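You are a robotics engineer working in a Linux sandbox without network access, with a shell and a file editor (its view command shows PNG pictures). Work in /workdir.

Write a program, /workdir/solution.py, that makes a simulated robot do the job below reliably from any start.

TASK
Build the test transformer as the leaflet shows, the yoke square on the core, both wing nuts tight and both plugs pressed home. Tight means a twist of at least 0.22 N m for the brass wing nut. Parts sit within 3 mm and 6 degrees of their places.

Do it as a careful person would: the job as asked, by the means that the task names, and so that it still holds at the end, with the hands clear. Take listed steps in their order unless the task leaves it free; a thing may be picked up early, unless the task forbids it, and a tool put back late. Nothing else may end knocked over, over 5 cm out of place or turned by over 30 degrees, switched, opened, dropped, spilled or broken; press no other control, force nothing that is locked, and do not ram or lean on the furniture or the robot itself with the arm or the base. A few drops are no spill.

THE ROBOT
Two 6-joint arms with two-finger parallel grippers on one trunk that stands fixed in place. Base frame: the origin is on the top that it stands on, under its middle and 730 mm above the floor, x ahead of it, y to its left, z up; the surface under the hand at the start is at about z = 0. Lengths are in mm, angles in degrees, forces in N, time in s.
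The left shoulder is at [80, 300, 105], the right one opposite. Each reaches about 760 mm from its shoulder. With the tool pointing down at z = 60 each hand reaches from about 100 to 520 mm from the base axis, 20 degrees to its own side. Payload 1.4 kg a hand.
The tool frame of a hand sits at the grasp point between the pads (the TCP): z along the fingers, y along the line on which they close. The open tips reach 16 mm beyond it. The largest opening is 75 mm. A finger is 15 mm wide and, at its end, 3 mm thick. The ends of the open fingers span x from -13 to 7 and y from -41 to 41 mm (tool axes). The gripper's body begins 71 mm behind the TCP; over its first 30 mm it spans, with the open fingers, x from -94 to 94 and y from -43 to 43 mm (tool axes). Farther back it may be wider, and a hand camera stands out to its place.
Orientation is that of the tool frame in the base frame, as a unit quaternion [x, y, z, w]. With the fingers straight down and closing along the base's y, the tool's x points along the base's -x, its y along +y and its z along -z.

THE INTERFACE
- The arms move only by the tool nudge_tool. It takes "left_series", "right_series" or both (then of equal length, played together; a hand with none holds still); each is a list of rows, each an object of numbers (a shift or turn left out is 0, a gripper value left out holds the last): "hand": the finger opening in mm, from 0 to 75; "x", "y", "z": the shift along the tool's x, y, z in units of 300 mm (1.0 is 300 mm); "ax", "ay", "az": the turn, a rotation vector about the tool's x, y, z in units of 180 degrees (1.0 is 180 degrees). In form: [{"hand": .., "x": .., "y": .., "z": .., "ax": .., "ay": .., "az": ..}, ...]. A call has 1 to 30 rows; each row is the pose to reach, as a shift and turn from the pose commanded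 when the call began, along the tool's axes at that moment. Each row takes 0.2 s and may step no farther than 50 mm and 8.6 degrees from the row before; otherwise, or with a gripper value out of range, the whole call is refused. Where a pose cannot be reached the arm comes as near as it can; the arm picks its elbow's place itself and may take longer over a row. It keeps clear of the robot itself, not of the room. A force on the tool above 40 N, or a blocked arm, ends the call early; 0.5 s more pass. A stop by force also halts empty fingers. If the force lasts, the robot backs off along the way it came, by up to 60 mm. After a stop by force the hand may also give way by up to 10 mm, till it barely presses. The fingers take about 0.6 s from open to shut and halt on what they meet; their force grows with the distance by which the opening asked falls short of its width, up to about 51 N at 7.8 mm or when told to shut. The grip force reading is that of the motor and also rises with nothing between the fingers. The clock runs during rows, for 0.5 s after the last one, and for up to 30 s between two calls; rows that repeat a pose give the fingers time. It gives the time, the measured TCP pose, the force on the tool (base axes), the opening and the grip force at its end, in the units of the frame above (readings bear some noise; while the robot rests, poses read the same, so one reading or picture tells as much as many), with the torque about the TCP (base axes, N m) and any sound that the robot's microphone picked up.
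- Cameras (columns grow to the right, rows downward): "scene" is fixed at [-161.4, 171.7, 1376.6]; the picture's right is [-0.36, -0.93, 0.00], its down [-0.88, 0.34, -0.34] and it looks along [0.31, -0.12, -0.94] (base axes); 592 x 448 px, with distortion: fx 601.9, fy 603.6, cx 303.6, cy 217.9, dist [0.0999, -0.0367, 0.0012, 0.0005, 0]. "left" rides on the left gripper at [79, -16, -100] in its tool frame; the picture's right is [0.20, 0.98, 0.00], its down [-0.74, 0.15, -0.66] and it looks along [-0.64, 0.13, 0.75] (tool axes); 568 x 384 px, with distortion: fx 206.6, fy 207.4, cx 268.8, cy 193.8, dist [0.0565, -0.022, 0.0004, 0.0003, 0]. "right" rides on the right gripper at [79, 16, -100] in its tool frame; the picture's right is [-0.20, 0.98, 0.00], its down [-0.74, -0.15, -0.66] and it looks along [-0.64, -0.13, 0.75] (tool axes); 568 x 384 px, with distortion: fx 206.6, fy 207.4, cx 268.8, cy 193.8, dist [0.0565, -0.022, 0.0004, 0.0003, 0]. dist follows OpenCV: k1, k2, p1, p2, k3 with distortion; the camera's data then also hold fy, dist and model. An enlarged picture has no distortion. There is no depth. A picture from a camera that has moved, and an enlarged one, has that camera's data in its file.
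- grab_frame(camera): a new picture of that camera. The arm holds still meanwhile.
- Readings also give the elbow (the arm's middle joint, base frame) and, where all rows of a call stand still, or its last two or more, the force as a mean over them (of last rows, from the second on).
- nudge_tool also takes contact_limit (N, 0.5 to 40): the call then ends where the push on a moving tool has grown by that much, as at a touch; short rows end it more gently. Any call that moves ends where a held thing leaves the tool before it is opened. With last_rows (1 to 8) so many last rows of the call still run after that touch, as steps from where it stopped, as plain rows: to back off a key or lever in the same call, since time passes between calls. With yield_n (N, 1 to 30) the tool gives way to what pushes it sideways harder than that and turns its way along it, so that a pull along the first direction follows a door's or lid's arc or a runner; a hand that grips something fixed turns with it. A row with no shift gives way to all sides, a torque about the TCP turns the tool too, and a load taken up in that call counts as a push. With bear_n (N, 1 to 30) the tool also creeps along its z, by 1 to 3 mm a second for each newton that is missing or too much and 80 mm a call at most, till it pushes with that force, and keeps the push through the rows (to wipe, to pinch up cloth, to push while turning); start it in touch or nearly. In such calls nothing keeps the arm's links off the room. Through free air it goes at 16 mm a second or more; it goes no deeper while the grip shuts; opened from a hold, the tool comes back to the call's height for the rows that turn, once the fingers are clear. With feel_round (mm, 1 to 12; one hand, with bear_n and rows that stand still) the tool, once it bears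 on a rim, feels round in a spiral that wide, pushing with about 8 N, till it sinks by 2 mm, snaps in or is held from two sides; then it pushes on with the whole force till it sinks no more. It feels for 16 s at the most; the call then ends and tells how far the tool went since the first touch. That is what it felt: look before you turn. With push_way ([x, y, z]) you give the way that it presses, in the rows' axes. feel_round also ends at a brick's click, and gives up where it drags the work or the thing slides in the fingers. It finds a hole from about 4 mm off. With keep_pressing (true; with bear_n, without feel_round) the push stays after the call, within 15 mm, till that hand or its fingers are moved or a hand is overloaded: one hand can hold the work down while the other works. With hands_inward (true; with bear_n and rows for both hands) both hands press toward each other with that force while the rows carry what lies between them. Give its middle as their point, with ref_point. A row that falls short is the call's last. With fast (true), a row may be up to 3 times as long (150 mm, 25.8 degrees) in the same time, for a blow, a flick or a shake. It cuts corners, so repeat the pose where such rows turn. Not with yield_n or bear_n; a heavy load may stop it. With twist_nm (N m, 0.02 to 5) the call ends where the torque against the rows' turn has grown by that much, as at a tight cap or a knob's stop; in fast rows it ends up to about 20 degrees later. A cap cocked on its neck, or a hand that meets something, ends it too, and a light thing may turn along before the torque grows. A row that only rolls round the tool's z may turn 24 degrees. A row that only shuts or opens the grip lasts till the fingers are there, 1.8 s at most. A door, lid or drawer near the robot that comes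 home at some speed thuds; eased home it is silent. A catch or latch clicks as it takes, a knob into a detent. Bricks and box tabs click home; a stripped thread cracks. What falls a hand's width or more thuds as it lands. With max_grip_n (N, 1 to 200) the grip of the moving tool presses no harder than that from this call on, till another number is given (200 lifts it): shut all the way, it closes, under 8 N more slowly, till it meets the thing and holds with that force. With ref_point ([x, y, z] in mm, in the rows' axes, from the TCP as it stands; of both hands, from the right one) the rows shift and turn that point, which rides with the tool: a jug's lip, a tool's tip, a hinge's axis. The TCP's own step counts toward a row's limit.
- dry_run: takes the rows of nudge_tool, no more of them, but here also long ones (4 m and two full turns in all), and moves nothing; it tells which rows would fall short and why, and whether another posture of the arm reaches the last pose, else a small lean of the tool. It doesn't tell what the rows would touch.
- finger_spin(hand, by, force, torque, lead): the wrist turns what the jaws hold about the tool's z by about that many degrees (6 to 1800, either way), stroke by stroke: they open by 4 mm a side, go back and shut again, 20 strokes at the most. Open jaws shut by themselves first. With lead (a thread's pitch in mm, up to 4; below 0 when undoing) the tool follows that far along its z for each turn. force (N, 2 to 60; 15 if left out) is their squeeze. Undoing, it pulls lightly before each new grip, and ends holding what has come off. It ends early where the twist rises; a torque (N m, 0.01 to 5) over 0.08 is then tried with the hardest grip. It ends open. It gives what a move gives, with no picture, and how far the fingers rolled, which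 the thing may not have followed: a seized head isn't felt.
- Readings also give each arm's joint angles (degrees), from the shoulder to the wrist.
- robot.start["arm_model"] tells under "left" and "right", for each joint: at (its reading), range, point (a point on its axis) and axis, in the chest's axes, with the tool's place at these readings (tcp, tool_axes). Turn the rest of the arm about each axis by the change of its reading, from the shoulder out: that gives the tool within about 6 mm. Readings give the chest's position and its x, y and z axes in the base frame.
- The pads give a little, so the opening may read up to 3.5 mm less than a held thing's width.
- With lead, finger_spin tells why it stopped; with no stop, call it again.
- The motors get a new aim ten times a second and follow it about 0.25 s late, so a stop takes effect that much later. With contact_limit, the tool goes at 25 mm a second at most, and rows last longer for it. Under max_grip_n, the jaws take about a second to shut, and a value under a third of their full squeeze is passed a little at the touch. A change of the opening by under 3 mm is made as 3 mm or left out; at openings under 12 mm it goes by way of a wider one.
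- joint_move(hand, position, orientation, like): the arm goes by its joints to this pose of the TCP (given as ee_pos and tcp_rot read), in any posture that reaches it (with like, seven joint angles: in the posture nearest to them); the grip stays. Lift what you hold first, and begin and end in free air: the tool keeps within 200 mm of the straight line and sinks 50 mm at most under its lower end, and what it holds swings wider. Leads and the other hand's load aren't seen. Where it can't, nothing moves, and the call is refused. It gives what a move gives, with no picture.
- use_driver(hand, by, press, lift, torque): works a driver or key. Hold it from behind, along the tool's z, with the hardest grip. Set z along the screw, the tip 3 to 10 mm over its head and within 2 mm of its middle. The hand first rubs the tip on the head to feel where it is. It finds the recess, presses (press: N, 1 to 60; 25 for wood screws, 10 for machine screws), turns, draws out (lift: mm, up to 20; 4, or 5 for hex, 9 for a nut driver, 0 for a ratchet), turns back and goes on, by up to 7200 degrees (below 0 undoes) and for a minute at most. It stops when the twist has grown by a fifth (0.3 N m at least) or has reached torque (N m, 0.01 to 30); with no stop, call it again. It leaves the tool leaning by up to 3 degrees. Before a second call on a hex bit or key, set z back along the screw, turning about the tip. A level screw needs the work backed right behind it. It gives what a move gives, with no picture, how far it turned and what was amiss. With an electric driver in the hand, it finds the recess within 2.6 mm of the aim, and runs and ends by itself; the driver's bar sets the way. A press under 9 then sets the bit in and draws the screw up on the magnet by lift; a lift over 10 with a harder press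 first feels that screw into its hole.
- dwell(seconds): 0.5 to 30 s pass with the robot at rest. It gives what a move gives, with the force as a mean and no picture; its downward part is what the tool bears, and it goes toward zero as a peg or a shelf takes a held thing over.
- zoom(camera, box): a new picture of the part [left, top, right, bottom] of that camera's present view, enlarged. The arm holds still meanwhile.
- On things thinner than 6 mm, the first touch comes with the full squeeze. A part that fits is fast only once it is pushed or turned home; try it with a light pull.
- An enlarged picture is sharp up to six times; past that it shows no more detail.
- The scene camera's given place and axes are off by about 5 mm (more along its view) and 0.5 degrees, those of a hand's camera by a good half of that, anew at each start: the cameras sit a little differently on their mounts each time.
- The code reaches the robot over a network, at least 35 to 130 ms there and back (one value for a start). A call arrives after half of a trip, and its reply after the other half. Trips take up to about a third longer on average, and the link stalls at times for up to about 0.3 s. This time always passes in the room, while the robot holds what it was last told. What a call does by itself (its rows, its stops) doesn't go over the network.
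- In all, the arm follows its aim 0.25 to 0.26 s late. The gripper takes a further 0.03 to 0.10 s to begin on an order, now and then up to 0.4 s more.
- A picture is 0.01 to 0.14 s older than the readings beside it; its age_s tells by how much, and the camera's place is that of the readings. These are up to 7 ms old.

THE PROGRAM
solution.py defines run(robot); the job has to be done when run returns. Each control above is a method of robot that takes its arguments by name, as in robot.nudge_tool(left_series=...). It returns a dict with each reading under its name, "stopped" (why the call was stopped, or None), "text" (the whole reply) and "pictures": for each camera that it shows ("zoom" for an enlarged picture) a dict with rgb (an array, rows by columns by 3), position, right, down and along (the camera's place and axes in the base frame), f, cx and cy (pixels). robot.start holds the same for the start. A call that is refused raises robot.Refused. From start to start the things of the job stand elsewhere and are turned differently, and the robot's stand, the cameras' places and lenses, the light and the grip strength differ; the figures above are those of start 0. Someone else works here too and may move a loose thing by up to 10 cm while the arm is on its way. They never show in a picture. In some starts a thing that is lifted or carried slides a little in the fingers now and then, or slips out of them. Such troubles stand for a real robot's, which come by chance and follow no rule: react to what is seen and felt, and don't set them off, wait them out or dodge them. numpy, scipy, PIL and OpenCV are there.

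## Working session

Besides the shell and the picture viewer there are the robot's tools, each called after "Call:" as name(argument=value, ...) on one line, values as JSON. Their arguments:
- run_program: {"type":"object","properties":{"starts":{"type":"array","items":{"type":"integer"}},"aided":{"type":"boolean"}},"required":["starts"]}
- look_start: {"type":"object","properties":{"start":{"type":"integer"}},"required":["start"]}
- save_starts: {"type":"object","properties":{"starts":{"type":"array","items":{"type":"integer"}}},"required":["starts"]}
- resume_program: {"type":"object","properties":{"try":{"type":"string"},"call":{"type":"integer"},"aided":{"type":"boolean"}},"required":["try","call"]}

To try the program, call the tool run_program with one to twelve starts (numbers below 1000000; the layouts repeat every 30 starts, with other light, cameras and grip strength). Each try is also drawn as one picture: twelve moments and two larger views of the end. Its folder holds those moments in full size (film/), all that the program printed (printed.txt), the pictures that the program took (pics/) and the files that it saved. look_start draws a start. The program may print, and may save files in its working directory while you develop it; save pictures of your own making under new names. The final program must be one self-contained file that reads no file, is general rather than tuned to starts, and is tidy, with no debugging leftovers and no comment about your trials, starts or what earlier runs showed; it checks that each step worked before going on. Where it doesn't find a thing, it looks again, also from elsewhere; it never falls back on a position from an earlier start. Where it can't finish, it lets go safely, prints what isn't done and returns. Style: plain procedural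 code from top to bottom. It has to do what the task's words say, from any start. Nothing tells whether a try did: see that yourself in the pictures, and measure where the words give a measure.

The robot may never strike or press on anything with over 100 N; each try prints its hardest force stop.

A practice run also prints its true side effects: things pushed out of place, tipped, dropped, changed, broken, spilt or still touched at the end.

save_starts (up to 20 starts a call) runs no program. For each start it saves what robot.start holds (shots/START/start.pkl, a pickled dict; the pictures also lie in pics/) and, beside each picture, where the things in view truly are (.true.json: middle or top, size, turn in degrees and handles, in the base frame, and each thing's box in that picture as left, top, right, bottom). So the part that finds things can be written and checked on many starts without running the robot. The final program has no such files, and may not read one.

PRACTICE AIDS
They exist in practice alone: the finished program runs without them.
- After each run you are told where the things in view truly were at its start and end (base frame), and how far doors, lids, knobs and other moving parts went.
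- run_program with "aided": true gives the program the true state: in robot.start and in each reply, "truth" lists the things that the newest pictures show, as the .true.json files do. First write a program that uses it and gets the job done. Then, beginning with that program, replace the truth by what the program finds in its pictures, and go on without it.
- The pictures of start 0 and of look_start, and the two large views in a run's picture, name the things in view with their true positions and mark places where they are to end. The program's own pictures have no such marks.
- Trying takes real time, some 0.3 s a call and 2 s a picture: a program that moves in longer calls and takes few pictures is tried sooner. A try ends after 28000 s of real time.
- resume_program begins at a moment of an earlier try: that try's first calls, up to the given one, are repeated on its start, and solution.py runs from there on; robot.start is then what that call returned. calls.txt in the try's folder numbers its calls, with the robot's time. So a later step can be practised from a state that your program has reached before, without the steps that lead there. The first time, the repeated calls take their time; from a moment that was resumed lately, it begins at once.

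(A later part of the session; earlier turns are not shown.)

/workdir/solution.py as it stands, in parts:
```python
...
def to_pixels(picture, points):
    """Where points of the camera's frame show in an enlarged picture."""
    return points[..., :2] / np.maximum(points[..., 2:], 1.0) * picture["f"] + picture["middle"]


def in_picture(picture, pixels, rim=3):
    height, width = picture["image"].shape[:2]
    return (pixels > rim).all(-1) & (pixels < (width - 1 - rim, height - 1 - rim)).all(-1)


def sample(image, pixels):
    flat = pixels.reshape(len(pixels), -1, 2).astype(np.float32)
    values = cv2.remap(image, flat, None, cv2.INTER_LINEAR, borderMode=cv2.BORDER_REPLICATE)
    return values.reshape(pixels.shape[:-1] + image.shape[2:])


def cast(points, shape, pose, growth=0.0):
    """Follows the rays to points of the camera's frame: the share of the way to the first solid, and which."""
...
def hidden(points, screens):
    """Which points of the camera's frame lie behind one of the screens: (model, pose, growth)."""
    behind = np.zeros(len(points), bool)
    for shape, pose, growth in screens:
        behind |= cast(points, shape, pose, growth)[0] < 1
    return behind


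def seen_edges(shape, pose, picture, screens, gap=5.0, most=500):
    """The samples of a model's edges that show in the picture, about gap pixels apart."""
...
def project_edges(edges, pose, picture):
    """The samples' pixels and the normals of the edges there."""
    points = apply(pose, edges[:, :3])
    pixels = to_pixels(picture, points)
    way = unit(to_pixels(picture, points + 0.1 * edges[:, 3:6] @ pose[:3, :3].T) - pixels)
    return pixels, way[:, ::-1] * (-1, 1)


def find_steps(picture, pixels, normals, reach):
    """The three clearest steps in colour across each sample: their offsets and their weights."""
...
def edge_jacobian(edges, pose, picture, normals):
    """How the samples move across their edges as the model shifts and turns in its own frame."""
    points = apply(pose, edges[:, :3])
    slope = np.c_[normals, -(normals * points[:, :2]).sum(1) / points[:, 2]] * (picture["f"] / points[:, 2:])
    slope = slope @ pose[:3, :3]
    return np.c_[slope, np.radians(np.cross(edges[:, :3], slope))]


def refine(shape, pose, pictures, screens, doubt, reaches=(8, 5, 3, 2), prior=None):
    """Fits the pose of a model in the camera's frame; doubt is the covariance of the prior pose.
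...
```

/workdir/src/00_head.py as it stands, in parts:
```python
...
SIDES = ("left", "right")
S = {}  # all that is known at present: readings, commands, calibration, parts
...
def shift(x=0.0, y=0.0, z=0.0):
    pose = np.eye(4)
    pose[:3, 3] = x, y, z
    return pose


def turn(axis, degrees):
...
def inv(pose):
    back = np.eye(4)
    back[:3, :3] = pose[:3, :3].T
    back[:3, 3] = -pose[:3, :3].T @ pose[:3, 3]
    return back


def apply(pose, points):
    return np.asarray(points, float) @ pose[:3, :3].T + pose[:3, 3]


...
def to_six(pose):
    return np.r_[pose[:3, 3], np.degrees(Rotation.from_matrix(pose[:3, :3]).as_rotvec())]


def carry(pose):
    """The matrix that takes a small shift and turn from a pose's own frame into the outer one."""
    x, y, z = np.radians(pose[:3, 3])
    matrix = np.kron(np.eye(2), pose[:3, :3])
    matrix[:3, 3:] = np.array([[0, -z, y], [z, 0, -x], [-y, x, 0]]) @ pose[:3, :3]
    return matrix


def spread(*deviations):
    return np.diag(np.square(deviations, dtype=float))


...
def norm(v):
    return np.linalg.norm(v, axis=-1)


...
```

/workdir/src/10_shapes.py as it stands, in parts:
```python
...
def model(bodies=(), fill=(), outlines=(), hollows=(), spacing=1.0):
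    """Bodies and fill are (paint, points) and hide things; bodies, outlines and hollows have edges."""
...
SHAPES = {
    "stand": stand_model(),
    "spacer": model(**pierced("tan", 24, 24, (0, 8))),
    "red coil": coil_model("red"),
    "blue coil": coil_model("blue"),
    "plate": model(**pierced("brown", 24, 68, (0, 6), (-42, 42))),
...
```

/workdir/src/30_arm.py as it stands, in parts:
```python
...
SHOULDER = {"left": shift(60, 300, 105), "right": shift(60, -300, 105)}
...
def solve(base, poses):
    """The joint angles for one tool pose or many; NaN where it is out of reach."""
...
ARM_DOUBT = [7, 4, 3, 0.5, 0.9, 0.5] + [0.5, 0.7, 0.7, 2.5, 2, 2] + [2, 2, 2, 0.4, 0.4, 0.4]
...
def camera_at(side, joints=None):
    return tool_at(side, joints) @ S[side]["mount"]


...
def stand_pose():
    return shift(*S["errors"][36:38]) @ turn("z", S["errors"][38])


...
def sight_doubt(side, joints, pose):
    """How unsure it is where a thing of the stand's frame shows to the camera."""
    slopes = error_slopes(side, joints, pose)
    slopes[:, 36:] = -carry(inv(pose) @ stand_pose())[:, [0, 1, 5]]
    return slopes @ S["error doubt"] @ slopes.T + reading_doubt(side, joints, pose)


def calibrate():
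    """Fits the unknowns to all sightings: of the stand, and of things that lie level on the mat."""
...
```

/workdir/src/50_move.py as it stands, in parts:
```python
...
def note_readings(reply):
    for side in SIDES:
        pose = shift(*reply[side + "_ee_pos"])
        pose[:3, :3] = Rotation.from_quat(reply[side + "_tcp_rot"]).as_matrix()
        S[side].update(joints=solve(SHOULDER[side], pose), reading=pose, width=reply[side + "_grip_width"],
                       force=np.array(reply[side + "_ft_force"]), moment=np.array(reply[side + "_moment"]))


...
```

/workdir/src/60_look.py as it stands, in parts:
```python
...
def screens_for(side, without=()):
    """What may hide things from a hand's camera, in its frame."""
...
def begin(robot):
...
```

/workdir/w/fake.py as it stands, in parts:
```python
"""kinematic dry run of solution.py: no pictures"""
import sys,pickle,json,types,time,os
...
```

View /workdir/w/a.png

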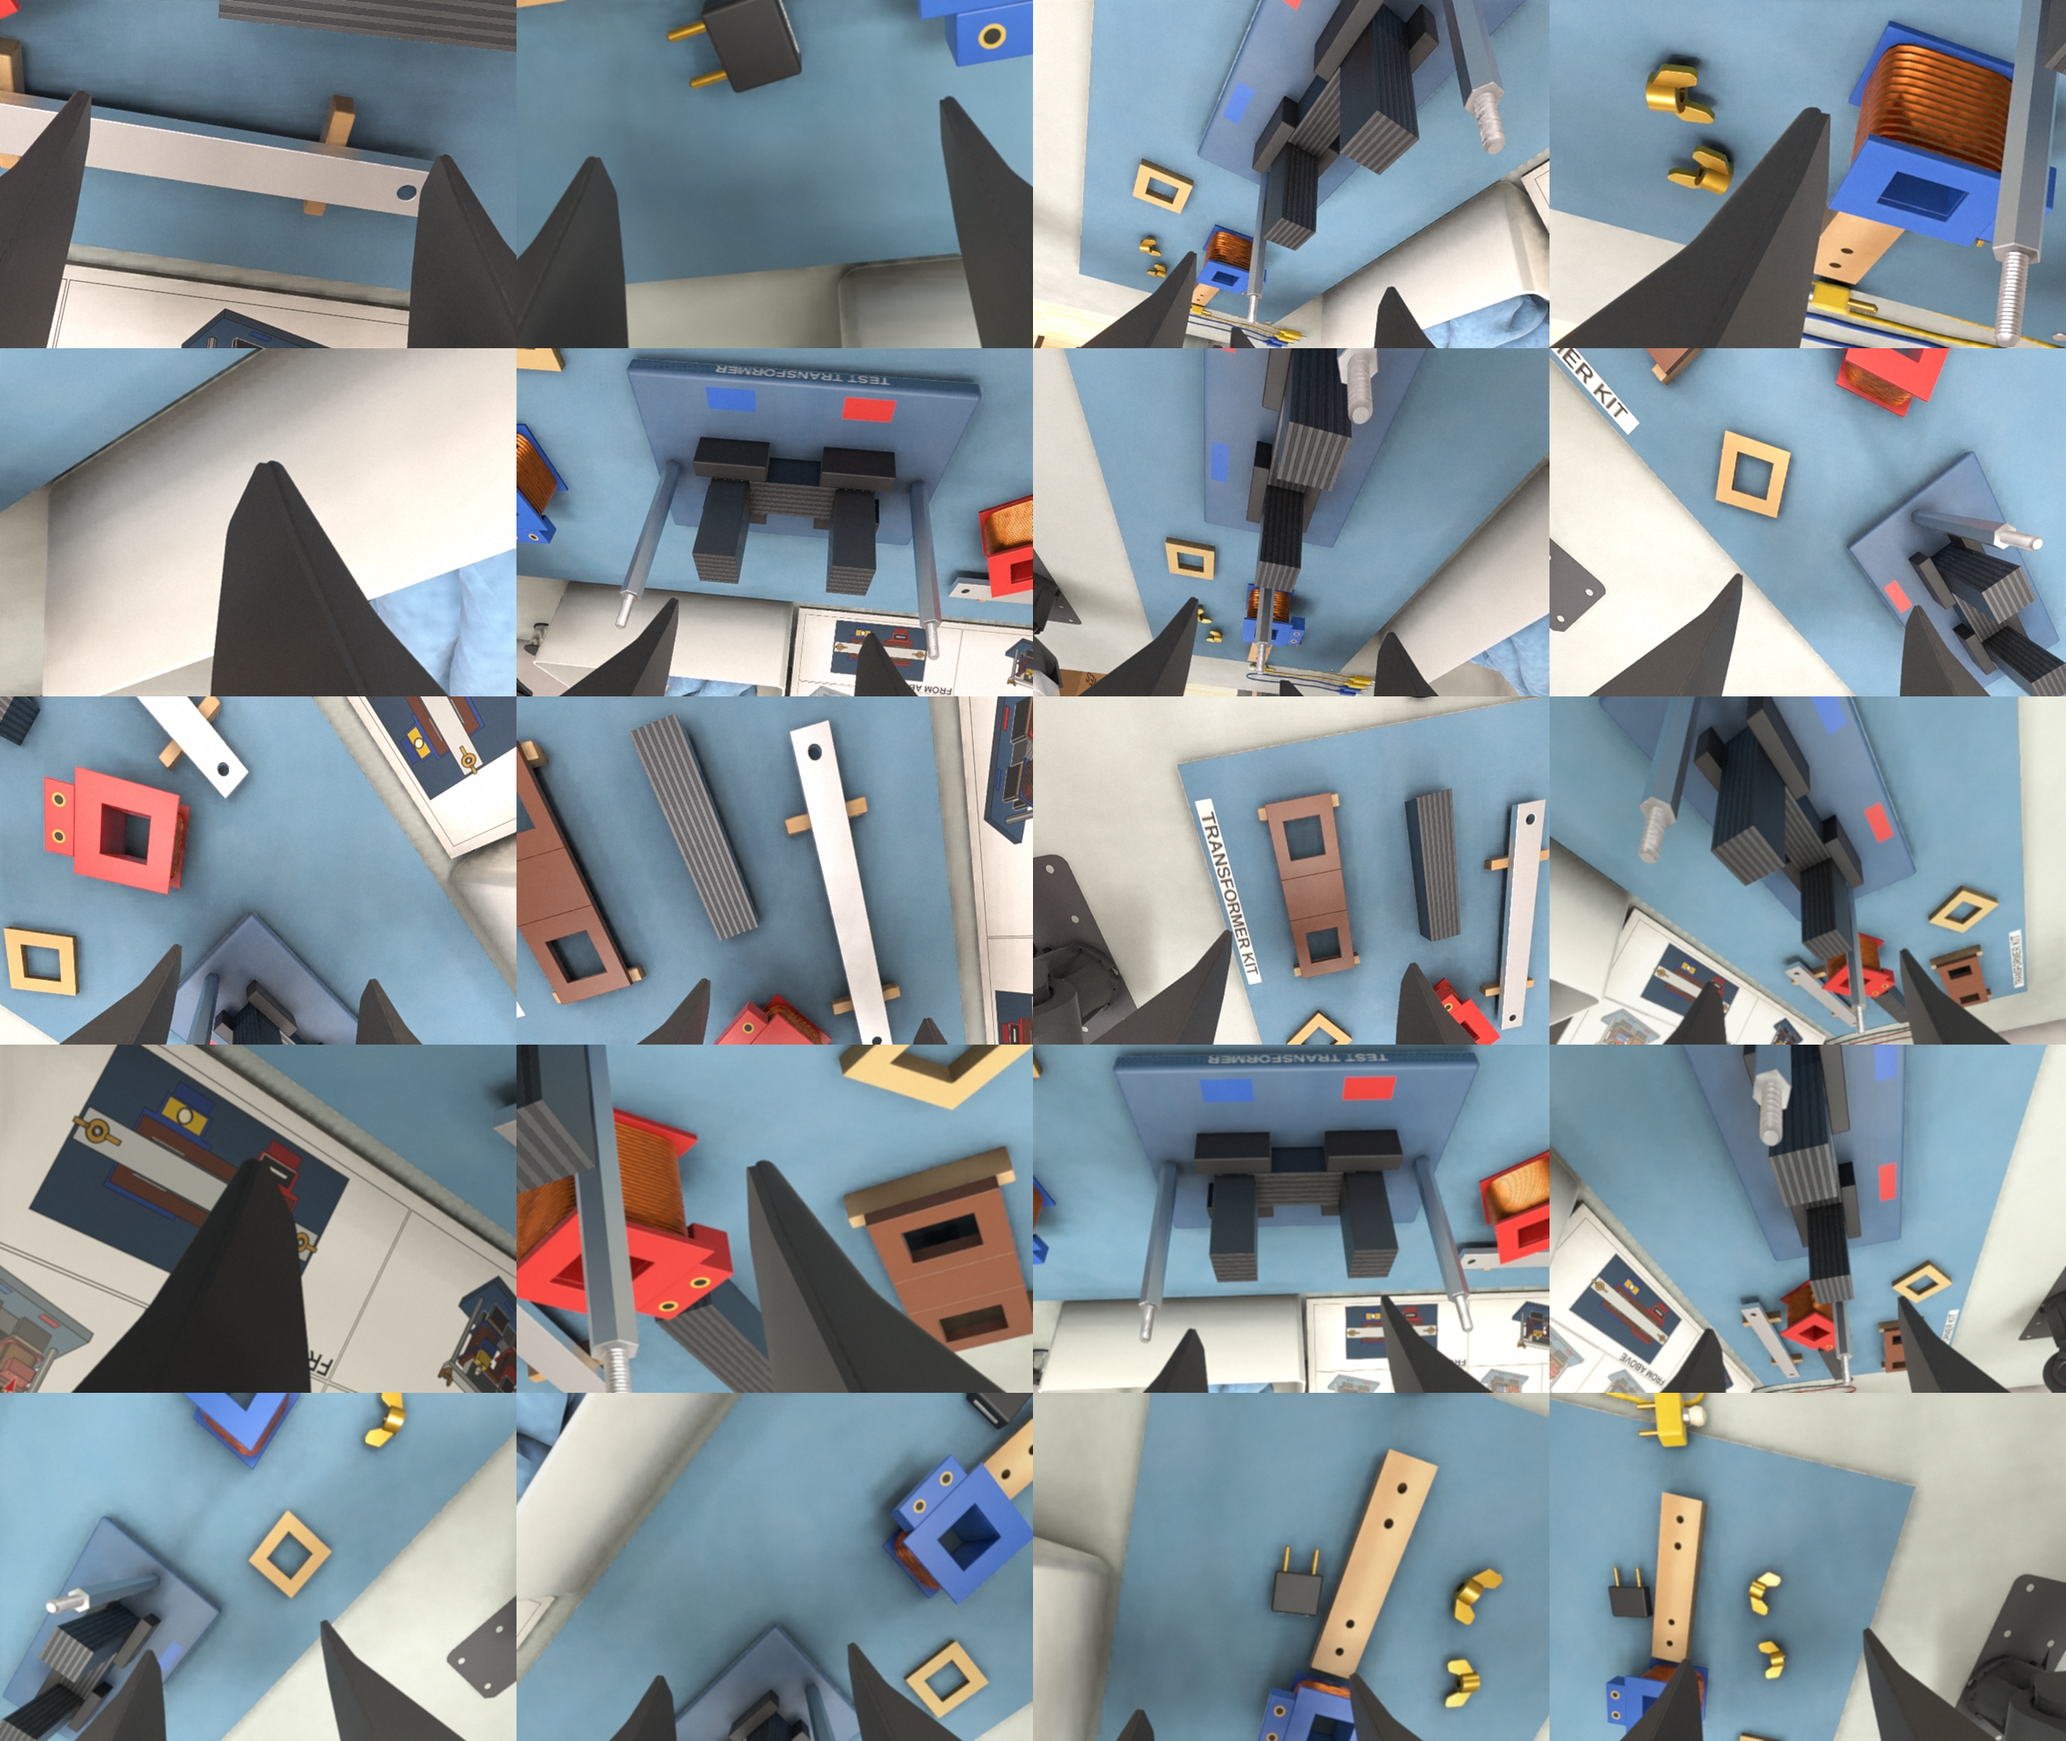

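View /workdir/w/b.png

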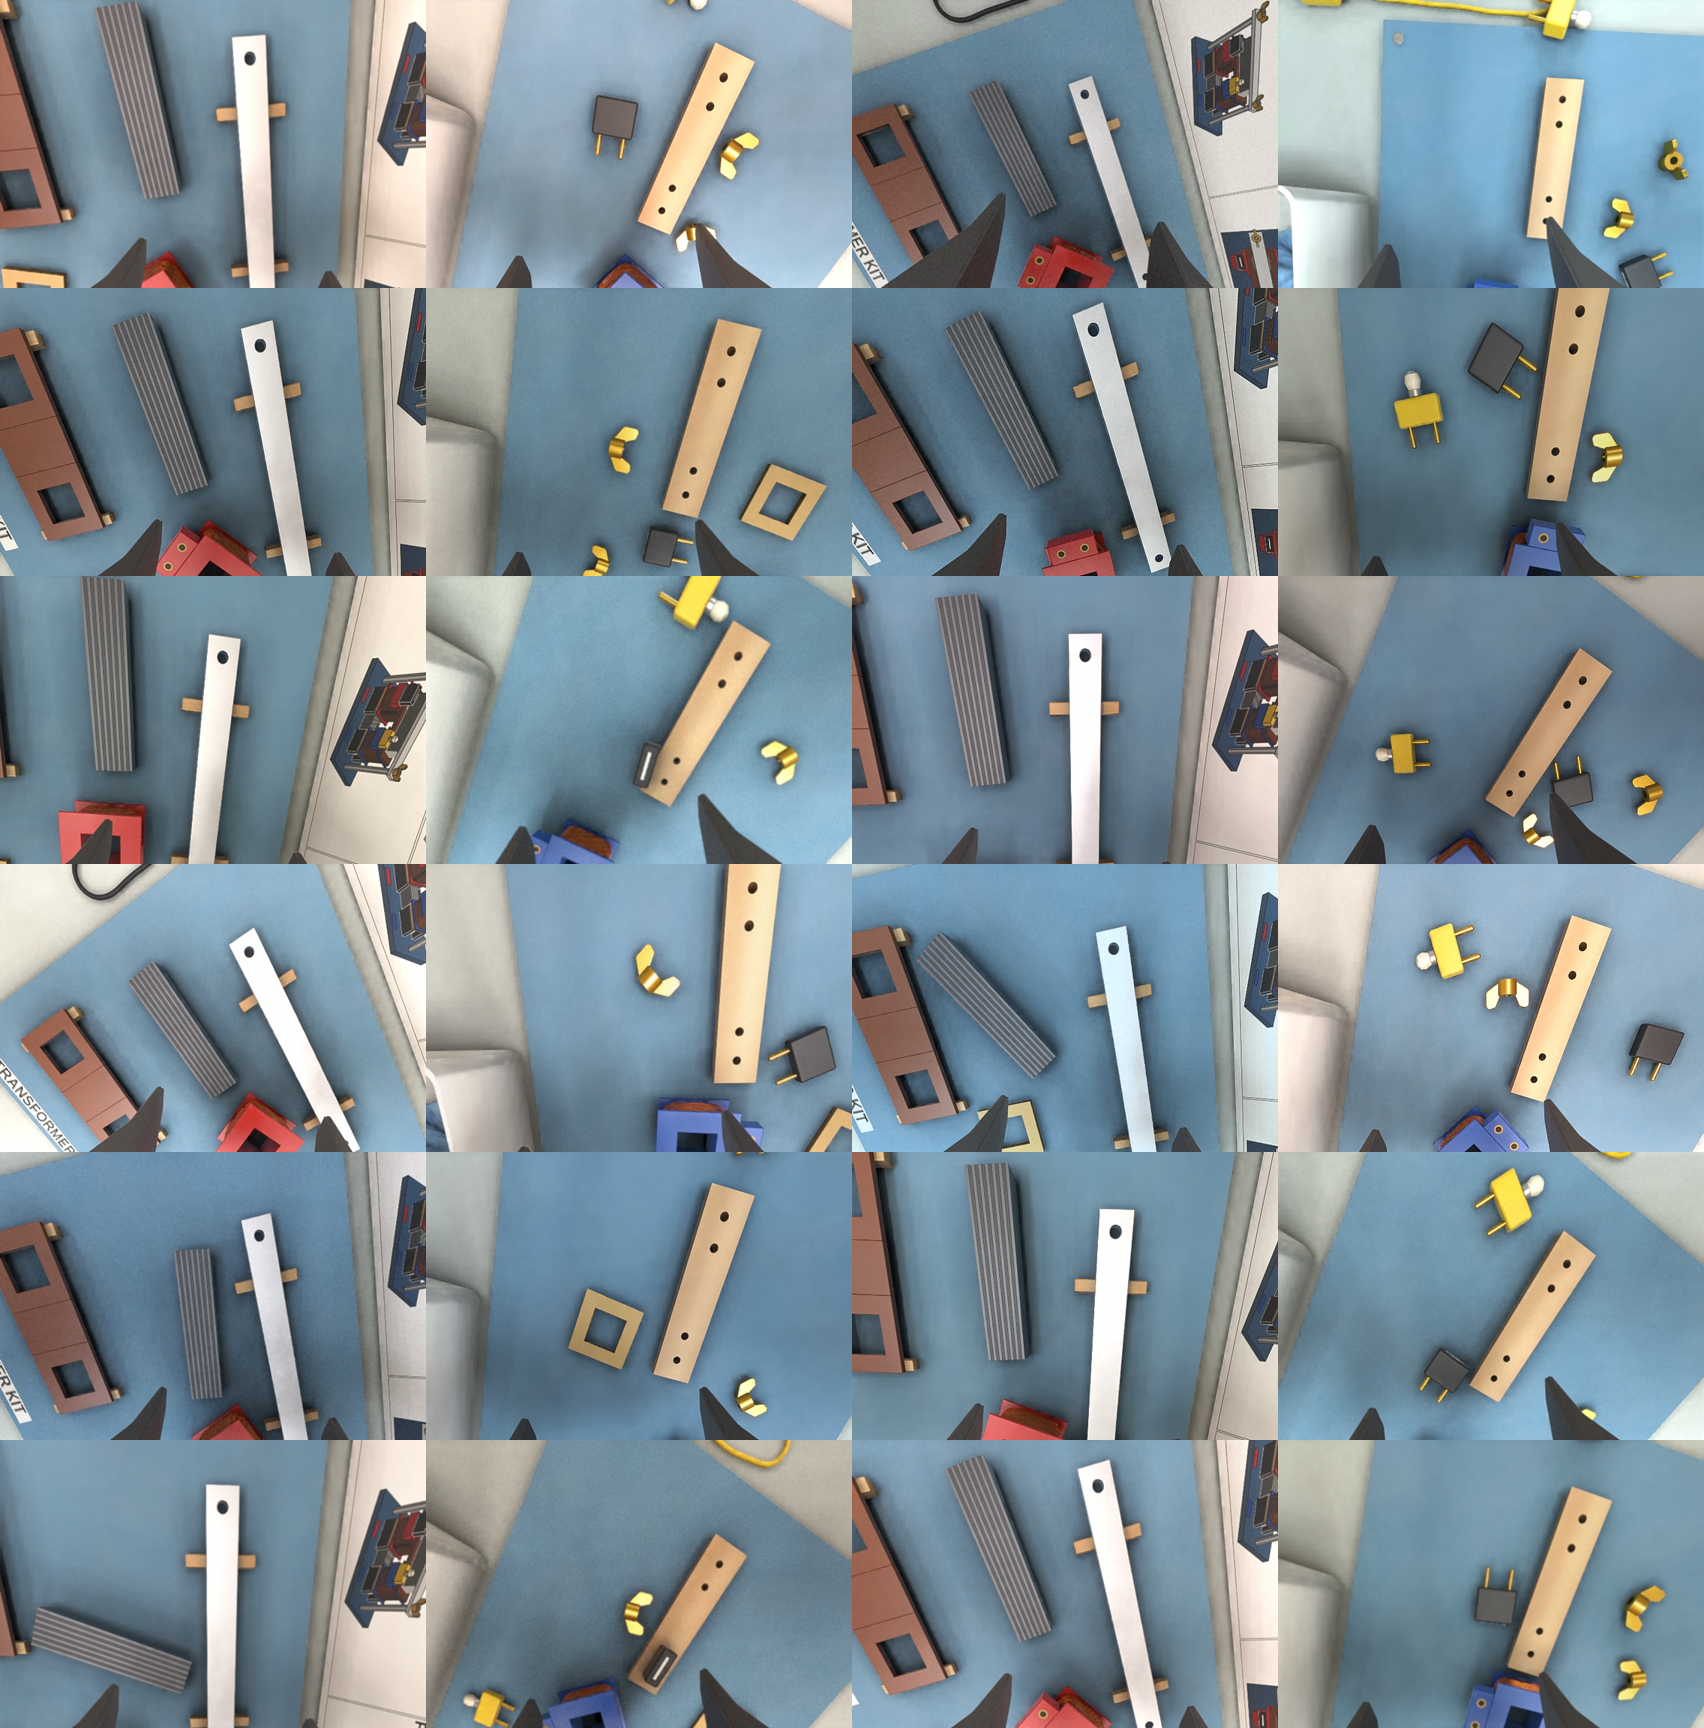

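```bash
cd /workdir && cat > w/fit_tips.py <<'EOF'
import sys; sys.path.insert(0,'/workdir/w')
from dev import *
from scipy.spatial import cKDTree
names='zt xf xb xf2 xb2 t0 t1 y0 y1 ch'.split()
x=np.array([16,6,-5,6,-22,3,7.5,0,0,.8])
def build(zt,xf,xb,xf2,xb2,t0,t1,y0,y1,ch,w=75):
    z1=-6
    P=[(xf-ch,y0,zt),(xf,y0,zt-ch),(xb,y0,zt),(xf2,y1,z1),(xb2,y1,z1),(xf-ch,y0+t0-ch,zt),(xf,y0+t0,zt-ch),(xb,y0+t0-ch,zt),(xf2,y1+t1,z1),(xb2,y1+t1*.5,z1)]
    m=model([('dark',(np.array(P)+(0,w/2,0))*(1,s,1)) for s in(1,-1)],spacing=.4)
    e=m['edges'];e=e[e[:,2]>z1+.5].copy();e[:,13]=0;m['edges']=e
    return m
views=[]
for n in (1,2,3,4,6,7,10,12,13,17,20,24):
    st=start_of(n)
    for side in SIDES:
        mount=inv(tcp_of(st,side))@cam_of(st['pictures'][side])
        pics=[load(z[0]) for z in shots(f'runs/008_start{n}') if z[2]=='fingers' and z[1]==side]
        views.append(dict(pics=pics,prior=inv(mount),pose=inv(mount),n=n,side=side,w=st[side+'_grip_width']))
print([v['w'] for v in views])
print(np.array([to_six(inv(v['prior'])) for v in views[0::2]]).std(0))
L=carry(views[0]['prior']);
def doubt(v):
    L=carry(inv(v['prior']));return L@spread(2,2,2,.25,.25,.25)@L.T
for it in range(9):
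    m=build(*x);ms=[build(*(x+np.eye(len(x))[i]*.1)) for i in range(len(x))]
    H=np.eye(len(x))*1.;g=np.zeros(len(x));mets=[]
    for v in views:
        f=refine(m,v['pose'],v['pics'],[],doubt(v),reaches=(50,30,18,10,6,4) if it<3 else (8,5,4,3),prior=v['prior']);v['pose']=f['pose'];mets.append(f['met'])
        JP=[];JD=[];R=[];W=[];reach=10 if it<4 else 4
        for pic in v['pics']:
            e=seen_edges(m,v['pose'],pic,[],gap=4)
            if len(e)<5: continue
            px,nn=project_edges(e,v['pose'],pic);pl,cl=find_steps(pic,px,nn,reach)
            w=cl/(1+(pl/(reach*.4))**2)**2;b=np.arange(len(e)),w.argmax(1);w=w[b]*.2;r=np.where(w>1e-4,pl[b],0)
            Jp=edge_jacobian(e,v['pose'],pic,nn);Jd=[]
            for m2 in ms:
                E=m2['edges'];key=lambda E:np.c_[E[:,:3],3*np.abs(E[:,3:6])]
                _,k=cKDTree(key(E)).query(key(e));d=E[k,:3]-e[:,:3];d-=E[k,3:6]*(d*E[k,3:6]).sum(1)[:,None];d[norm(d)>.4]=0
                Jd.append((Jp[:,:3]*d).sum(1)/.1)
            JP.append(Jp);JD.append(np.array(Jd).T);R.append(r);W.append(w)
        Jp,Jd,r,w=np.vstack(JP),np.vstack(JD),np.concatenate(R),np.concatenate(W)
        K=np.linalg.inv(doubt(v));A=Jp.T@(Jp*w[:,None])+K;Bm=Jp.T@(Jd*w[:,None])
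        H+=Jd.T@(Jd*w[:,None])-Bm.T@np.linalg.solve(A,Bm);g+=Jd.T@(w*r)-Bm.T@np.linalg.solve(A,Jp.T@(w*r)+K@to_six(inv(v['pose'])@v['prior']))
    free=[i for i,n in enumerate(names) if n not in('y0',)]
    x[free]+=np.linalg.solve(H[np.ix_(free,free)],g[free])
    print('met %.2f'%np.mean(mets),' '.join('%s=%.2f'%a for a in zip(names,x)))
E=np.array([to_six(inv(v['prior'])@v['pose']) for v in views]);print(np.c_[E,mets]);print(E[0::2].mean(0),E[1::2].mean(0),E.std(0))
m=build(*x);tile([overlay(p,[(m,v['pose'])],[],1,6) for v in views[:2] for p in v['pics']],3,'w/a.png')
EOF
python3 w/fit_tips.py
```

```text
[75.0, 75.0, 74.9, 74.9, 75.0, 75.0, 75.0, 75.0, 75.0, 75.0, 74.9, 74.9, 74.9, 74.9, 75.0, 75.0, 75.0, 75.0, 74.9, 74.9, 75.0, 75.0, 74.9, 74.9]
[0.79 0.23 0.79 0.04 0.07 0.04]
met 0.62 zt=14.85 xf=6.29 xb=-5.26 xf2=5.93 xb2=-23.22 t0=2.68 t1=6.48 y0=0.00 y1=-0.00 ch=1.22
met 0.90 zt=14.77 xf=6.19 xb=-5.41 xf2=5.92 xb2=-23.34 t0=2.63 t1=6.38 y0=0.00 y1=-0.04 ch=1.12
met 0.90 zt=14.78 xf=6.17 xb=-5.46 xf2=5.91 xb2=-23.31 t0=2.59 t1=6.36 y0=0.00 y1=-0.06 ch=1.10
met 0.90 zt=14.79 xf=6.18 xb=-5.48 xf2=5.92 xb2=-23.30 t0=2.57 t1=6.35 y0=0.00 y1=-0.07 ch=1.11
met 0.90 zt=14.80 xf=6.16 xb=-5.48 xf2=6.00 xb2=-23.19 t0=2.56 t1=6.31 y0=0.00 y1=-0.11 ch=1.10
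met 0.90 zt=14.80 xf=6.17 xb=-5.46 xf2=6.03 xb2=-23.13 t0=2.56 t1=6.31 y0=0.00 y1=-0.12 ch=1.09
met 0.90 zt=14.80 xf=6.18 xb=-5.44 xf2=6.04 xb2=-23.11 t0=2.56 t1=6.31 y0=0.00 y1=-0.12 ch=1.08
met 0.90 zt=14.80 xf=6.18 xb=-5.44 xf2=6.05 xb2=-23.10 t0=2.56 t1=6.31 y0=0.00 y1=-0.12 ch=1.07
met 0.90 zt=14.79 xf=6.18 xb=-5.43 xf2=6.05 xb2=-23.10 t0=2.56 t1=6.31 y0=0.00 y1=-0.12 ch=1.05
[[ 0.92  0.16 -1.13 -0.03  0.04  0.18  0.94]
 [-1.33 -0.72  1.05 -0.21  0.05  0.25  0.89]
 [-0.05 -1.45  0.17  0.15 -0.04  0.03  0.92]
 [ 2.8  -0.52 -1.99 -0.02  0.13 -0.07  0.92]
 [ 3.08 -1.78 -1.1   0.1   0.01  0.1   0.93]
 [-3.15 -0.98 -1.23  0.03 -0.15  0.19  0.91]
 [ 0.44  1.61  1.26 -0.27  0.04  0.19  0.94]
 [-1.43  1.79  0.24  0.23 -0.01 -0.18  0.91]
 [ 0.48 -2.42  0.5   0.14 -0.07 -0.03  0.92]
 [ 1.03 -0.55  2.44  0.35  0.07 -0.21  0.9 ]
 [ 0.11  1.18  1.98  0.07  0.01 -0.1   0.94]
 [ 2.91  1.54 -2.17 -0.03  0.1  -0.06  0.9 ]
 [-0.68  1.22 -0.46 -0.05  0.01 -0.06  0.92]
 [ 5.01 -0.17 -2.11  0.01  0.12  0.03  0.91]
 [-2.32  2.2   5.34  0.03  0.01 -0.05  0.91]
 [ 2.94 -1.71 -4.86  0.19 -0.01 -0.16  0.93]
 [-0.65 -1.26  0.61 -0.08 -0.02  0.14  0.94]
 [-4.22 -0.12  3.95  0.04  0.01 -0.05  0.92]
 [-2.94 -1.55 -0.43  0.01 -0.07 -0.19  0.42]
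 [-1.94  0.16 -0.11  0.26  0.03 -0.1   0.91]
 [ 1.41  2.74 -4.03 -0.17 -0.04  0.07  0.93]
 [ 0.25  0.98 -0.62 -0.05 -0.06 -0.08  0.93]
 [ 1.55 -1.23  1.08  0.07  0.01 -0.03  0.92]
 [-4.46  3.65  1.35 -0.01 -0.05 -0.13  0.88]]
[ 0.11 -0.05  0.32 -0.   -0.01  0.02] [-0.13  0.28 -0.34  0.06  0.02 -0.05] [2.38 1.57 2.22 0.14 0.06 0.13]
```

View /workdir/w/a.png

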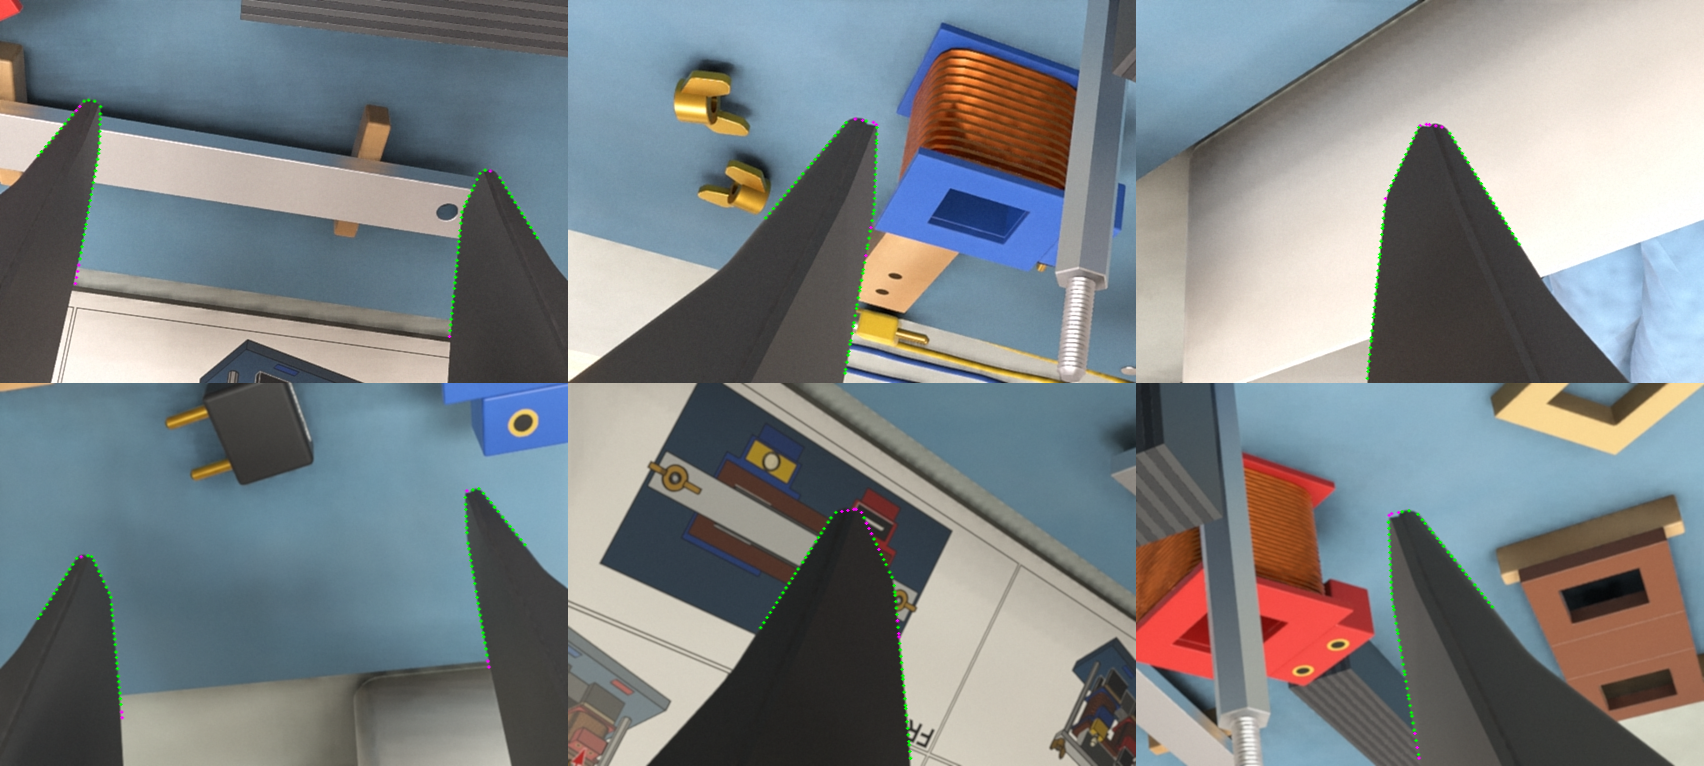

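```bash
cd /workdir && cat >> src/10_shapes.py <<'EOF'
def tips_model(opening):
    """The outlines of the fingertips."""
    points = np.array([(5.1, 0, 14.8), (6.2, 0, 13.7), (-5.4, 0, 14.8), (5.1, 1.5, 14.8), (6.2, 2.55, 13.7), (-5.4, 1.5, 14.8),
                       (6.05, -0.1, -6), (-23.1, -0.1, -6), (6.05, 6.2, -6), (-23.1, 3, -6)])
    tips = model([("dark", (points + (0, opening / 2, 0)) * (1, s, 1)) for s in (1, -1)], spacing=0.4)
    tips["edges"] = tips["edges"][tips["edges"][:, 2] > -5.5]
    tips["edges"][:, 13] = 0
    return tips


EOF
cat > w/gather.py <<'EOF'
import sys; sys.path.insert(0,'/workdir/w')
from dev import *
import types
KIND={'fibre spacer':'spacer','red coil':'red coil','blue coil':'blue coil','insulating plate':'plate','iron yoke':'yoke','clamp bar':'bar','brass wing nut':'nut','bridging plug':'bridging plug','lamp plug':'lamp plug'}
out=[]
for n in (1,2,3,4,6,7,10,12,13,17,20,24):
    st=start_of(n);begin(types.SimpleNamespace(start=st));S['errors'][36:38]=offset(n)+(345,0);S['error doubt']=spread(*ARM_DOUBT,*ARM_DOUBT,.1,.1,.1)
    Z=shots(f'runs/008_start{n}');line=''
    for side in SIDES:
        pics=[load(z[0]) for z in Z if z[2]=='fingers' and z[1]==side];m=S[side]['mount']
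        L=carry(m);f=refine(tips_model(75),inv(m),pics,[],L@spread(2,2,3,.1,.1,.1)@L.T,reaches=(50,30,18,10,6,4,3));S[side]['mount']=inv(f['pose'])
    for side in SIDES:
        zs=[z for z in Z if z[2]=='stand' and z[1]==side]
        for z in (zs[1],zs[0],zs[2]):
            p=load(z[0]);q=S[side]['joints']=solve(SHOULDER[side],p['cam']@inv(S[side]['read mount']))
            D=sight_doubt(side,q,stand_pose());scr=screens_for(side,['stand'])
            b=multi(SHAPES['stand'],inv(camera_at(side))@stand_pose(),p,scr,D*(1 if z is zs[1] else 2),n=40 if z is zs[1] else 4)
            line+=' %.2f'%b['met']
            if b['met']>.55:
                S['sightings'].append((side,q,b['pose'],np.linalg.inv(b['information']),None));calibrate()
                out.append(dict(n=n,file=z[0],kind='stand',pose=b['pose'],screens=scr,met=b['met']))
    d=S['errors'][36:];W=stand_pose()@shift(*-(offset(n)+(345,0)))
    for z in Z:
        if z[2]!='survey': continue
        side=z[1];p=load(z[0]);S[side]['joints']=solve(SHOULDER[side],p['cam']@inv(S[side]['read mount']));scr=screens_for(side)
        things=[(KIND[t['name']],t) for t in truth(n) if t['name'] in KIND]+[('holder',dict(centre=[*(offset(n)+(370,-325)),18],yaw=-90,tilt=0))]
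        for kind,t in things:
            sh=SHAPES[kind];best=None
            for flip in((90,-90) if t['tilt']>45 else (0,)):
              for roll in ((20,-20) if kind=='nut' and flip else (0,)):
                pose=inv(camera_at(side))@W@shift(*t['centre'])@turn('z',t['yaw']+90)@turn('y',flip)@turn('z',roll)@shift(*-sh['corners'].mean(0))
                c=apply(pose,sh['corners'])
                if not in_picture(p,to_pixels(p,c)).mean()>.7 or hidden(c,scr).mean()>.3: continue
                L=carry(inv(pose)@inv(camera_at(side))@shift(*apply(camera_at(side)@pose,sh['corners'].mean(0))))
                D=L@spread(4,4,1.5,*([5,5,8] if kind in('nut','lamp plug','bridging plug') else [1,1,2]))@L.T
                b=multi(sh,pose,p,scr,D,n=5,reaches=(12,8,5,3,2))
                if best is None or b['met']>best['met']: best=b
            if best: out.append(dict(n=n,file=z[0],kind=kind,pose=best['pose'],screens=scr,met=best['met'],world=inv(W)@camera_at(side)@best['pose'],t=t))
    print(n,line,'|',' '.join('%s%.2f'%(o['kind'][0],o['met']) for o in out if o['n']==n and o['kind']!='stand'),flush=True)
pickle.dump(out,open('w/gather.pkl','wb'))
EOF
time python3 w/gather.py
```

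```text
1  0.88 0.89 0.89 0.90 0.88 0.85 | s0.94 s0.98 r0.86 p0.98 y0.96 p0.95 y0.96 b0.95 s0.99 n0.65 b0.82 n0.61 n0.58 b0.56 h0.35 n0.77 n1.00 b0.76 l0.51 h0.64
2  0.90 0.89 0.82 0.92 0.90 0.90 | s0.87 r0.89 s0.94 r0.88 y0.97 p0.92 y0.99 s0.82 s0.99 b0.83 n0.52 n0.63 b0.76 h0.37 s0.95 n0.68 n0.84 b0.76 h0.72
3  0.90 0.88 0.83 0.91 0.88 0.87 | s0.93 r0.84 y1.00 p0.88 y0.99 s0.93 n0.96 b0.81 b0.95 b1.00 n0.39 l0.59 h0.42 n0.56 b0.68 l0.43 h0.66
4  0.90 0.87 0.89 0.92 0.90 0.86 | s0.87 s0.90 r0.82 p0.98 y0.98 p0.91 y0.96 b0.93 l0.87 b0.87 n0.88 b0.80 l0.81 s1.00 n0.79 b0.76 h0.36 s0.83 n0.47 n0.61 h0.40
6  0.90 0.88 0.88 0.93 0.92 0.85 | s0.97 r0.87 y1.00 b0.71 r0.72 p0.94 y0.99 b1.00 s0.99 n0.69 s0.96 b0.83 n0.86 n0.65 b0.70 l0.75 h0.35 n0.69 b0.95 h0.63
7  0.91 0.88 0.83 0.83 0.86 0.78 | s1.00 r0.82 y0.98 p0.90 y0.99 s1.00 n0.79 b0.79 n0.60 b0.84 l0.61 h0.57 n0.62 n0.66
10  0.93 0.92 0.83 0.89 0.90 0.91 | s0.98 r0.88 r0.81 y0.99 p0.89 y0.94 s0.84 n0.69 l0.80 n0.64 n0.76 b0.69 l0.72 h0.44 n0.91 n0.69 b0.73 h0.78
12  0.42 0.25 0.25 0.92 0.87 0.92 | s0.22 r0.25 y0.53 s0.15 r0.28 p0.61 y0.65 s0.84 s0.97 b0.81 b0.80 n0.85 b0.83 h0.34 n0.81 b0.73 l0.60 h0.38
13  0.90 0.92 0.91 0.91 0.89 0.94 | n0.82 s0.91 r0.87 p0.47 y0.80 p0.83 y0.74 s0.87 n0.79 b0.89 n0.68 n0.75 b0.88 l0.91 h0.33 n0.64 b0.82 l0.90 h0.66
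17  0.88 0.85 0.82 0.90 0.89 0.87 | s0.95 r0.89 r0.86 y0.69 p0.95 y0.99 p0.97 y0.77 b0.91 n0.56 n0.63 s0.93 b0.73 n0.67 n0.93 s0.92 n0.60 h0.36 s0.99 n0.72 l0.72 h0.68
20  0.92 0.91 0.85 0.89 0.87 0.87 | s1.00 r0.88 y0.71 p0.87 y0.95 s0.87 b0.88 n0.69 n0.69 n0.91 n0.63 b0.77 b0.74 l0.61 h0.35 n0.74 b0.72 l0.61 h0.69
24  0.90 0.88 0.84 0.85 0.87 0.83 | s0.94 r0.87 s0.99 r0.78 y0.96 y0.78 p0.89 s0.90 n0.82 s0.97 b0.82 n0.67 b1.00 l0.83 n0.84 b1.00 h0.37 s0.79 b0.76 n0.69 b1.00 h0.58
real	1m8.922s
user	1m8.236s
sys	0m0.188s
```

```bash
cd /workdir && cat > src/25_paint.py <<'EOF'
# ---------------------------------------------------------------- finding things by their paints

def swatch(shape, pose, across=18):
    """Points that show on a model in the camera's frame, with their solids; -1 for those just around it."""
    growth = 1.5 + 0.04 * np.ptp(shape["corners"], axis=0).min()
    corners = apply(pose, shape["corners"] + growth * np.sign(shape["corners"] - shape["corners"].mean(0)))
    middle, size, angle = cv2.minAreaRect((corners[:, :2] / corners[:, 2:]).astype(np.float32))
    step = np.sqrt(size[0] * size[1]) / across
    grid = np.stack(np.meshgrid(*[np.arange(step / 2, s, step) - s / 2 for s in size]), -1).reshape(-1, 2)
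    rays = np.c_[grid @ turn("z", -angle)[:2, :2] + middle, np.ones(len(grid))]
    shares, solids = cast(rays, shape, pose)
    shares[solids < 0] = cast(rays[solids < 0], shape, pose, growth)[0]
    hit = np.isfinite(shares)
    return apply(inv(pose), rays[hit] * shares[hit, None]), solids[hit]


def tints(picture):
    """A picture's colours against the mat's: log of red by green, blue by green and brightness."""
    if "tints" not in picture:
        logs = np.log(picture["image"][::2, ::2] + 6)
        tint = np.dstack([logs[..., 0] - logs[..., 1], logs[..., 2] - logs[..., 1], logs.max(-1)])
        mat = (np.abs(tint[..., :2] - (-0.3, 0.15)) < (0.2, 0.17)).all(-1) & (tint[..., 2] > 4.3)
        picture["tints"] = tint - (np.median(tint[mat], axis=0) if mat.mean() > 0.03 else (-0.3, 0.15, 5.1))
    return picture["tints"]


EOF
cat > w/paints.py <<'EOF'
import sys; sys.path.insert(0,'/workdir/w')
from dev import *
O=pickle.load(open('w/gather.pkl','rb'));P={};mats=[];cache={}
for o in O:
    if o['met']<.6: continue
    if o['file'] not in cache:
        cache={o['file']:load(o['file'])};p=cache[o['file']];t=tints(p);logs=np.log(p['image'][0,0]+6)
        mats.append(np.array([logs[0]-logs[1],logs[2]-logs[1],logs.max()])-t[0,0])
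    p=cache[o['file']];sh=SHAPES[o['kind']];pts,sol=swatch(sh,o['pose'],30);c=apply(o['pose'],pts);px=to_pixels(p,c)
    ok=in_picture(p,px)&~hidden(c,o['screens']);v=sample(tints(p),px[ok]/2)
    for s,x in zip(sol[ok],v): P.setdefault((sh['paints'][s] if s>=0 else 'around')+('*' if o['kind']=='stand' else ''),[]).append(x)
print('mat',np.percentile(mats,[0,5,50,95,100],axis=0))
W=420;ims=[]
for k,v in sorted(P.items()):
    v=np.array(v);print('%-8s'%k,len(v),np.percentile(v,[5,50,95],axis=0).T.ravel())
    im=np.full((W,2*W,3),255,np.uint8)
    for g in np.arange(-1.5,1.6,.5):
        u=int(W/2+g*W/4);c=(150,150,150) if g==0 else (225,225,225)
        cv2.line(im,(u,0),(u,W),c);cv2.line(im,(W+u,0),(W+u,W),c);cv2.line(im,(0,u),(2*W,u),c)
    for x in v[np.random.default_rng(0).permutation(len(v))[:2500]]:
        cv2.circle(im,(int(W/2+x[0]*W/4),int(W/2-x[1]*W/4)),1,(200,0,0),-1);cv2.circle(im,(int(W*1.5+x[2]*W/4),int(W/2-x[1]*W/4)),1,(0,0,200),-1)
    cv2.putText(im,k,(10,30),0,1,(0,0,0),2);ims.append(cv2.resize(im,None,fx=.55,fy=.55,interpolation=cv2.INTER_AREA))
tile(ims,4,'w/a.png');pickle.dump(P,open('w/paints.pkl','wb'))
for kind in('nut','lamp plug','bridging plug','holder'):
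    print(kind)
    for o in O:
        if o['kind']==kind and o['met']>.65:
            w=o['world'];sh=SHAPES[kind]
            if kind=='holder': print(o['n'],w[:3,3]-(*offset(o['n']),0),end=';')
            elif kind=='nut' or abs(w[2,0])<.99: print('(%d %.1f %.0f %.0f)'%(o['n'],w[2,3],*np.degrees(np.arcsin(w[2,1:3]))),end='')
EOF
python3 w/paints.py
```

```text
mat [[-0.33  0.09  4.91]
 [-0.3   0.1   4.97]
 [-0.23  0.12  5.12]
 [-0.17  0.17  5.28]
 [-0.14  0.18  5.46]]
any      709 [ 0.16  0.26  0.35 -0.57 -0.22 -0.11 -0.37  0.22  0.43]
any*     1533 [-0.01  0.11  0.27 -0.15 -0.02  0.09 -0.74 -0.22  0.14]
around   33068 [-0.01  0.07  0.39 -0.4  -0.03  0.02 -0.79 -0.29  0.06]
around*  3648 [-0.03 -0.    0.27 -0.18 -0.01  0.02 -0.4  -0.    0.22]
blue     6240 [-0.13  0.01  0.13  0.17  0.27  0.39 -0.28  0.2   0.29]
blue*    189 [-0.21 -0.1   0.01  0.22  0.35  0.43  0.1   0.21  0.27]
brass    16446 [ 0.15  0.35  0.53 -1.23 -0.72 -0.18 -0.62  0.08  0.44]
brown    7963 [ 0.39  0.51  0.62 -0.32 -0.25 -0.16 -0.45 -0.1   0.06]
copper   3425 [-0.32  0.19  1.45 -0.49  0.01  0.52 -1.18 -0.63 -0.16]
dark     24444 [-0.    0.24  0.28 -0.15 -0.11  0.01 -1.01 -0.52 -0.13]
dark*    5051 [ 0.01  0.18  0.26 -0.15 -0.03  0.08 -1.57 -0.99 -0.53]
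red      6606 [ 0.74  0.98  1.34 -0.24 -0.16 -0.09 -0.21  0.34  0.46]
red*     179 [ 0.74  1.13  1.39 -0.21 -0.17 -0.02  0.06  0.32  0.4 ]
slate*   6079 [-0.02  0.04  0.1   0.02  0.06  0.1  -0.59 -0.15  0.02]
steel    1785 [ 0.03  0.25  0.27 -0.15 -0.14 -0.01 -0.27  0.27  0.45]
tan      23215 [ 0.21  0.42  0.46 -0.51 -0.46 -0.28 -0.59  0.21  0.36]
yellow   2999 [ 0.19  0.37  0.43 -1.33 -1.08 -0.61 -0.13  0.33  0.43]
nut
(1 17.9 -22 -0)(1 17.7 -20 1)(1 18.3 19 -1)(2 17.7 20 1)(2 18.1 20 -1)(3 9.9 0 89)(4 17.8 20 0)(4 18.1 -18 -2)(6 17.8 20 1)(6 17.7 -19 1)(6 17.8 15 -0)(6 17.8 -18 1)(7 18.2 -20 -2)(7 17.5 16 4)(10 18.1 -19 1)(10 18.1 20 -2)(10 17.8 -20 0)(10 17.9 18 -1)(12 17.6 -18 3)(12 9.7 0 88)(13 18.1 -20 1)(13 17.7 20 1)(13 18.3 18 -1)(13 18.1 -19 -1)(17 17.6 -18 1)(17 18.2 18 -0)(17 18.0 20 -2)(20 18.0 -18 0)(20 17.6 -19 2)(20 18.1 -19 -0)(20 17.8 20 0)(24 18.3 -18 -1)(24 18.1 -20 -0)(24 17.9 18 2)(24 18.1 19 0)lamp plug
bridging plug
(7 25.6 -1 89)(24 26.5 -1 89)(24 26.2 1 89)(24 26.4 0 89)holder
2 [ 374.14 -327.43    9.36];3 [ 365.32 -323.13    9.75];10 [ 369.05 -328.43   10.04];13 [ 368.28 -328.54    9.61];17 [ 374.01 -325.29    9.68];20 [ 374.34 -328.78   10.66];
```

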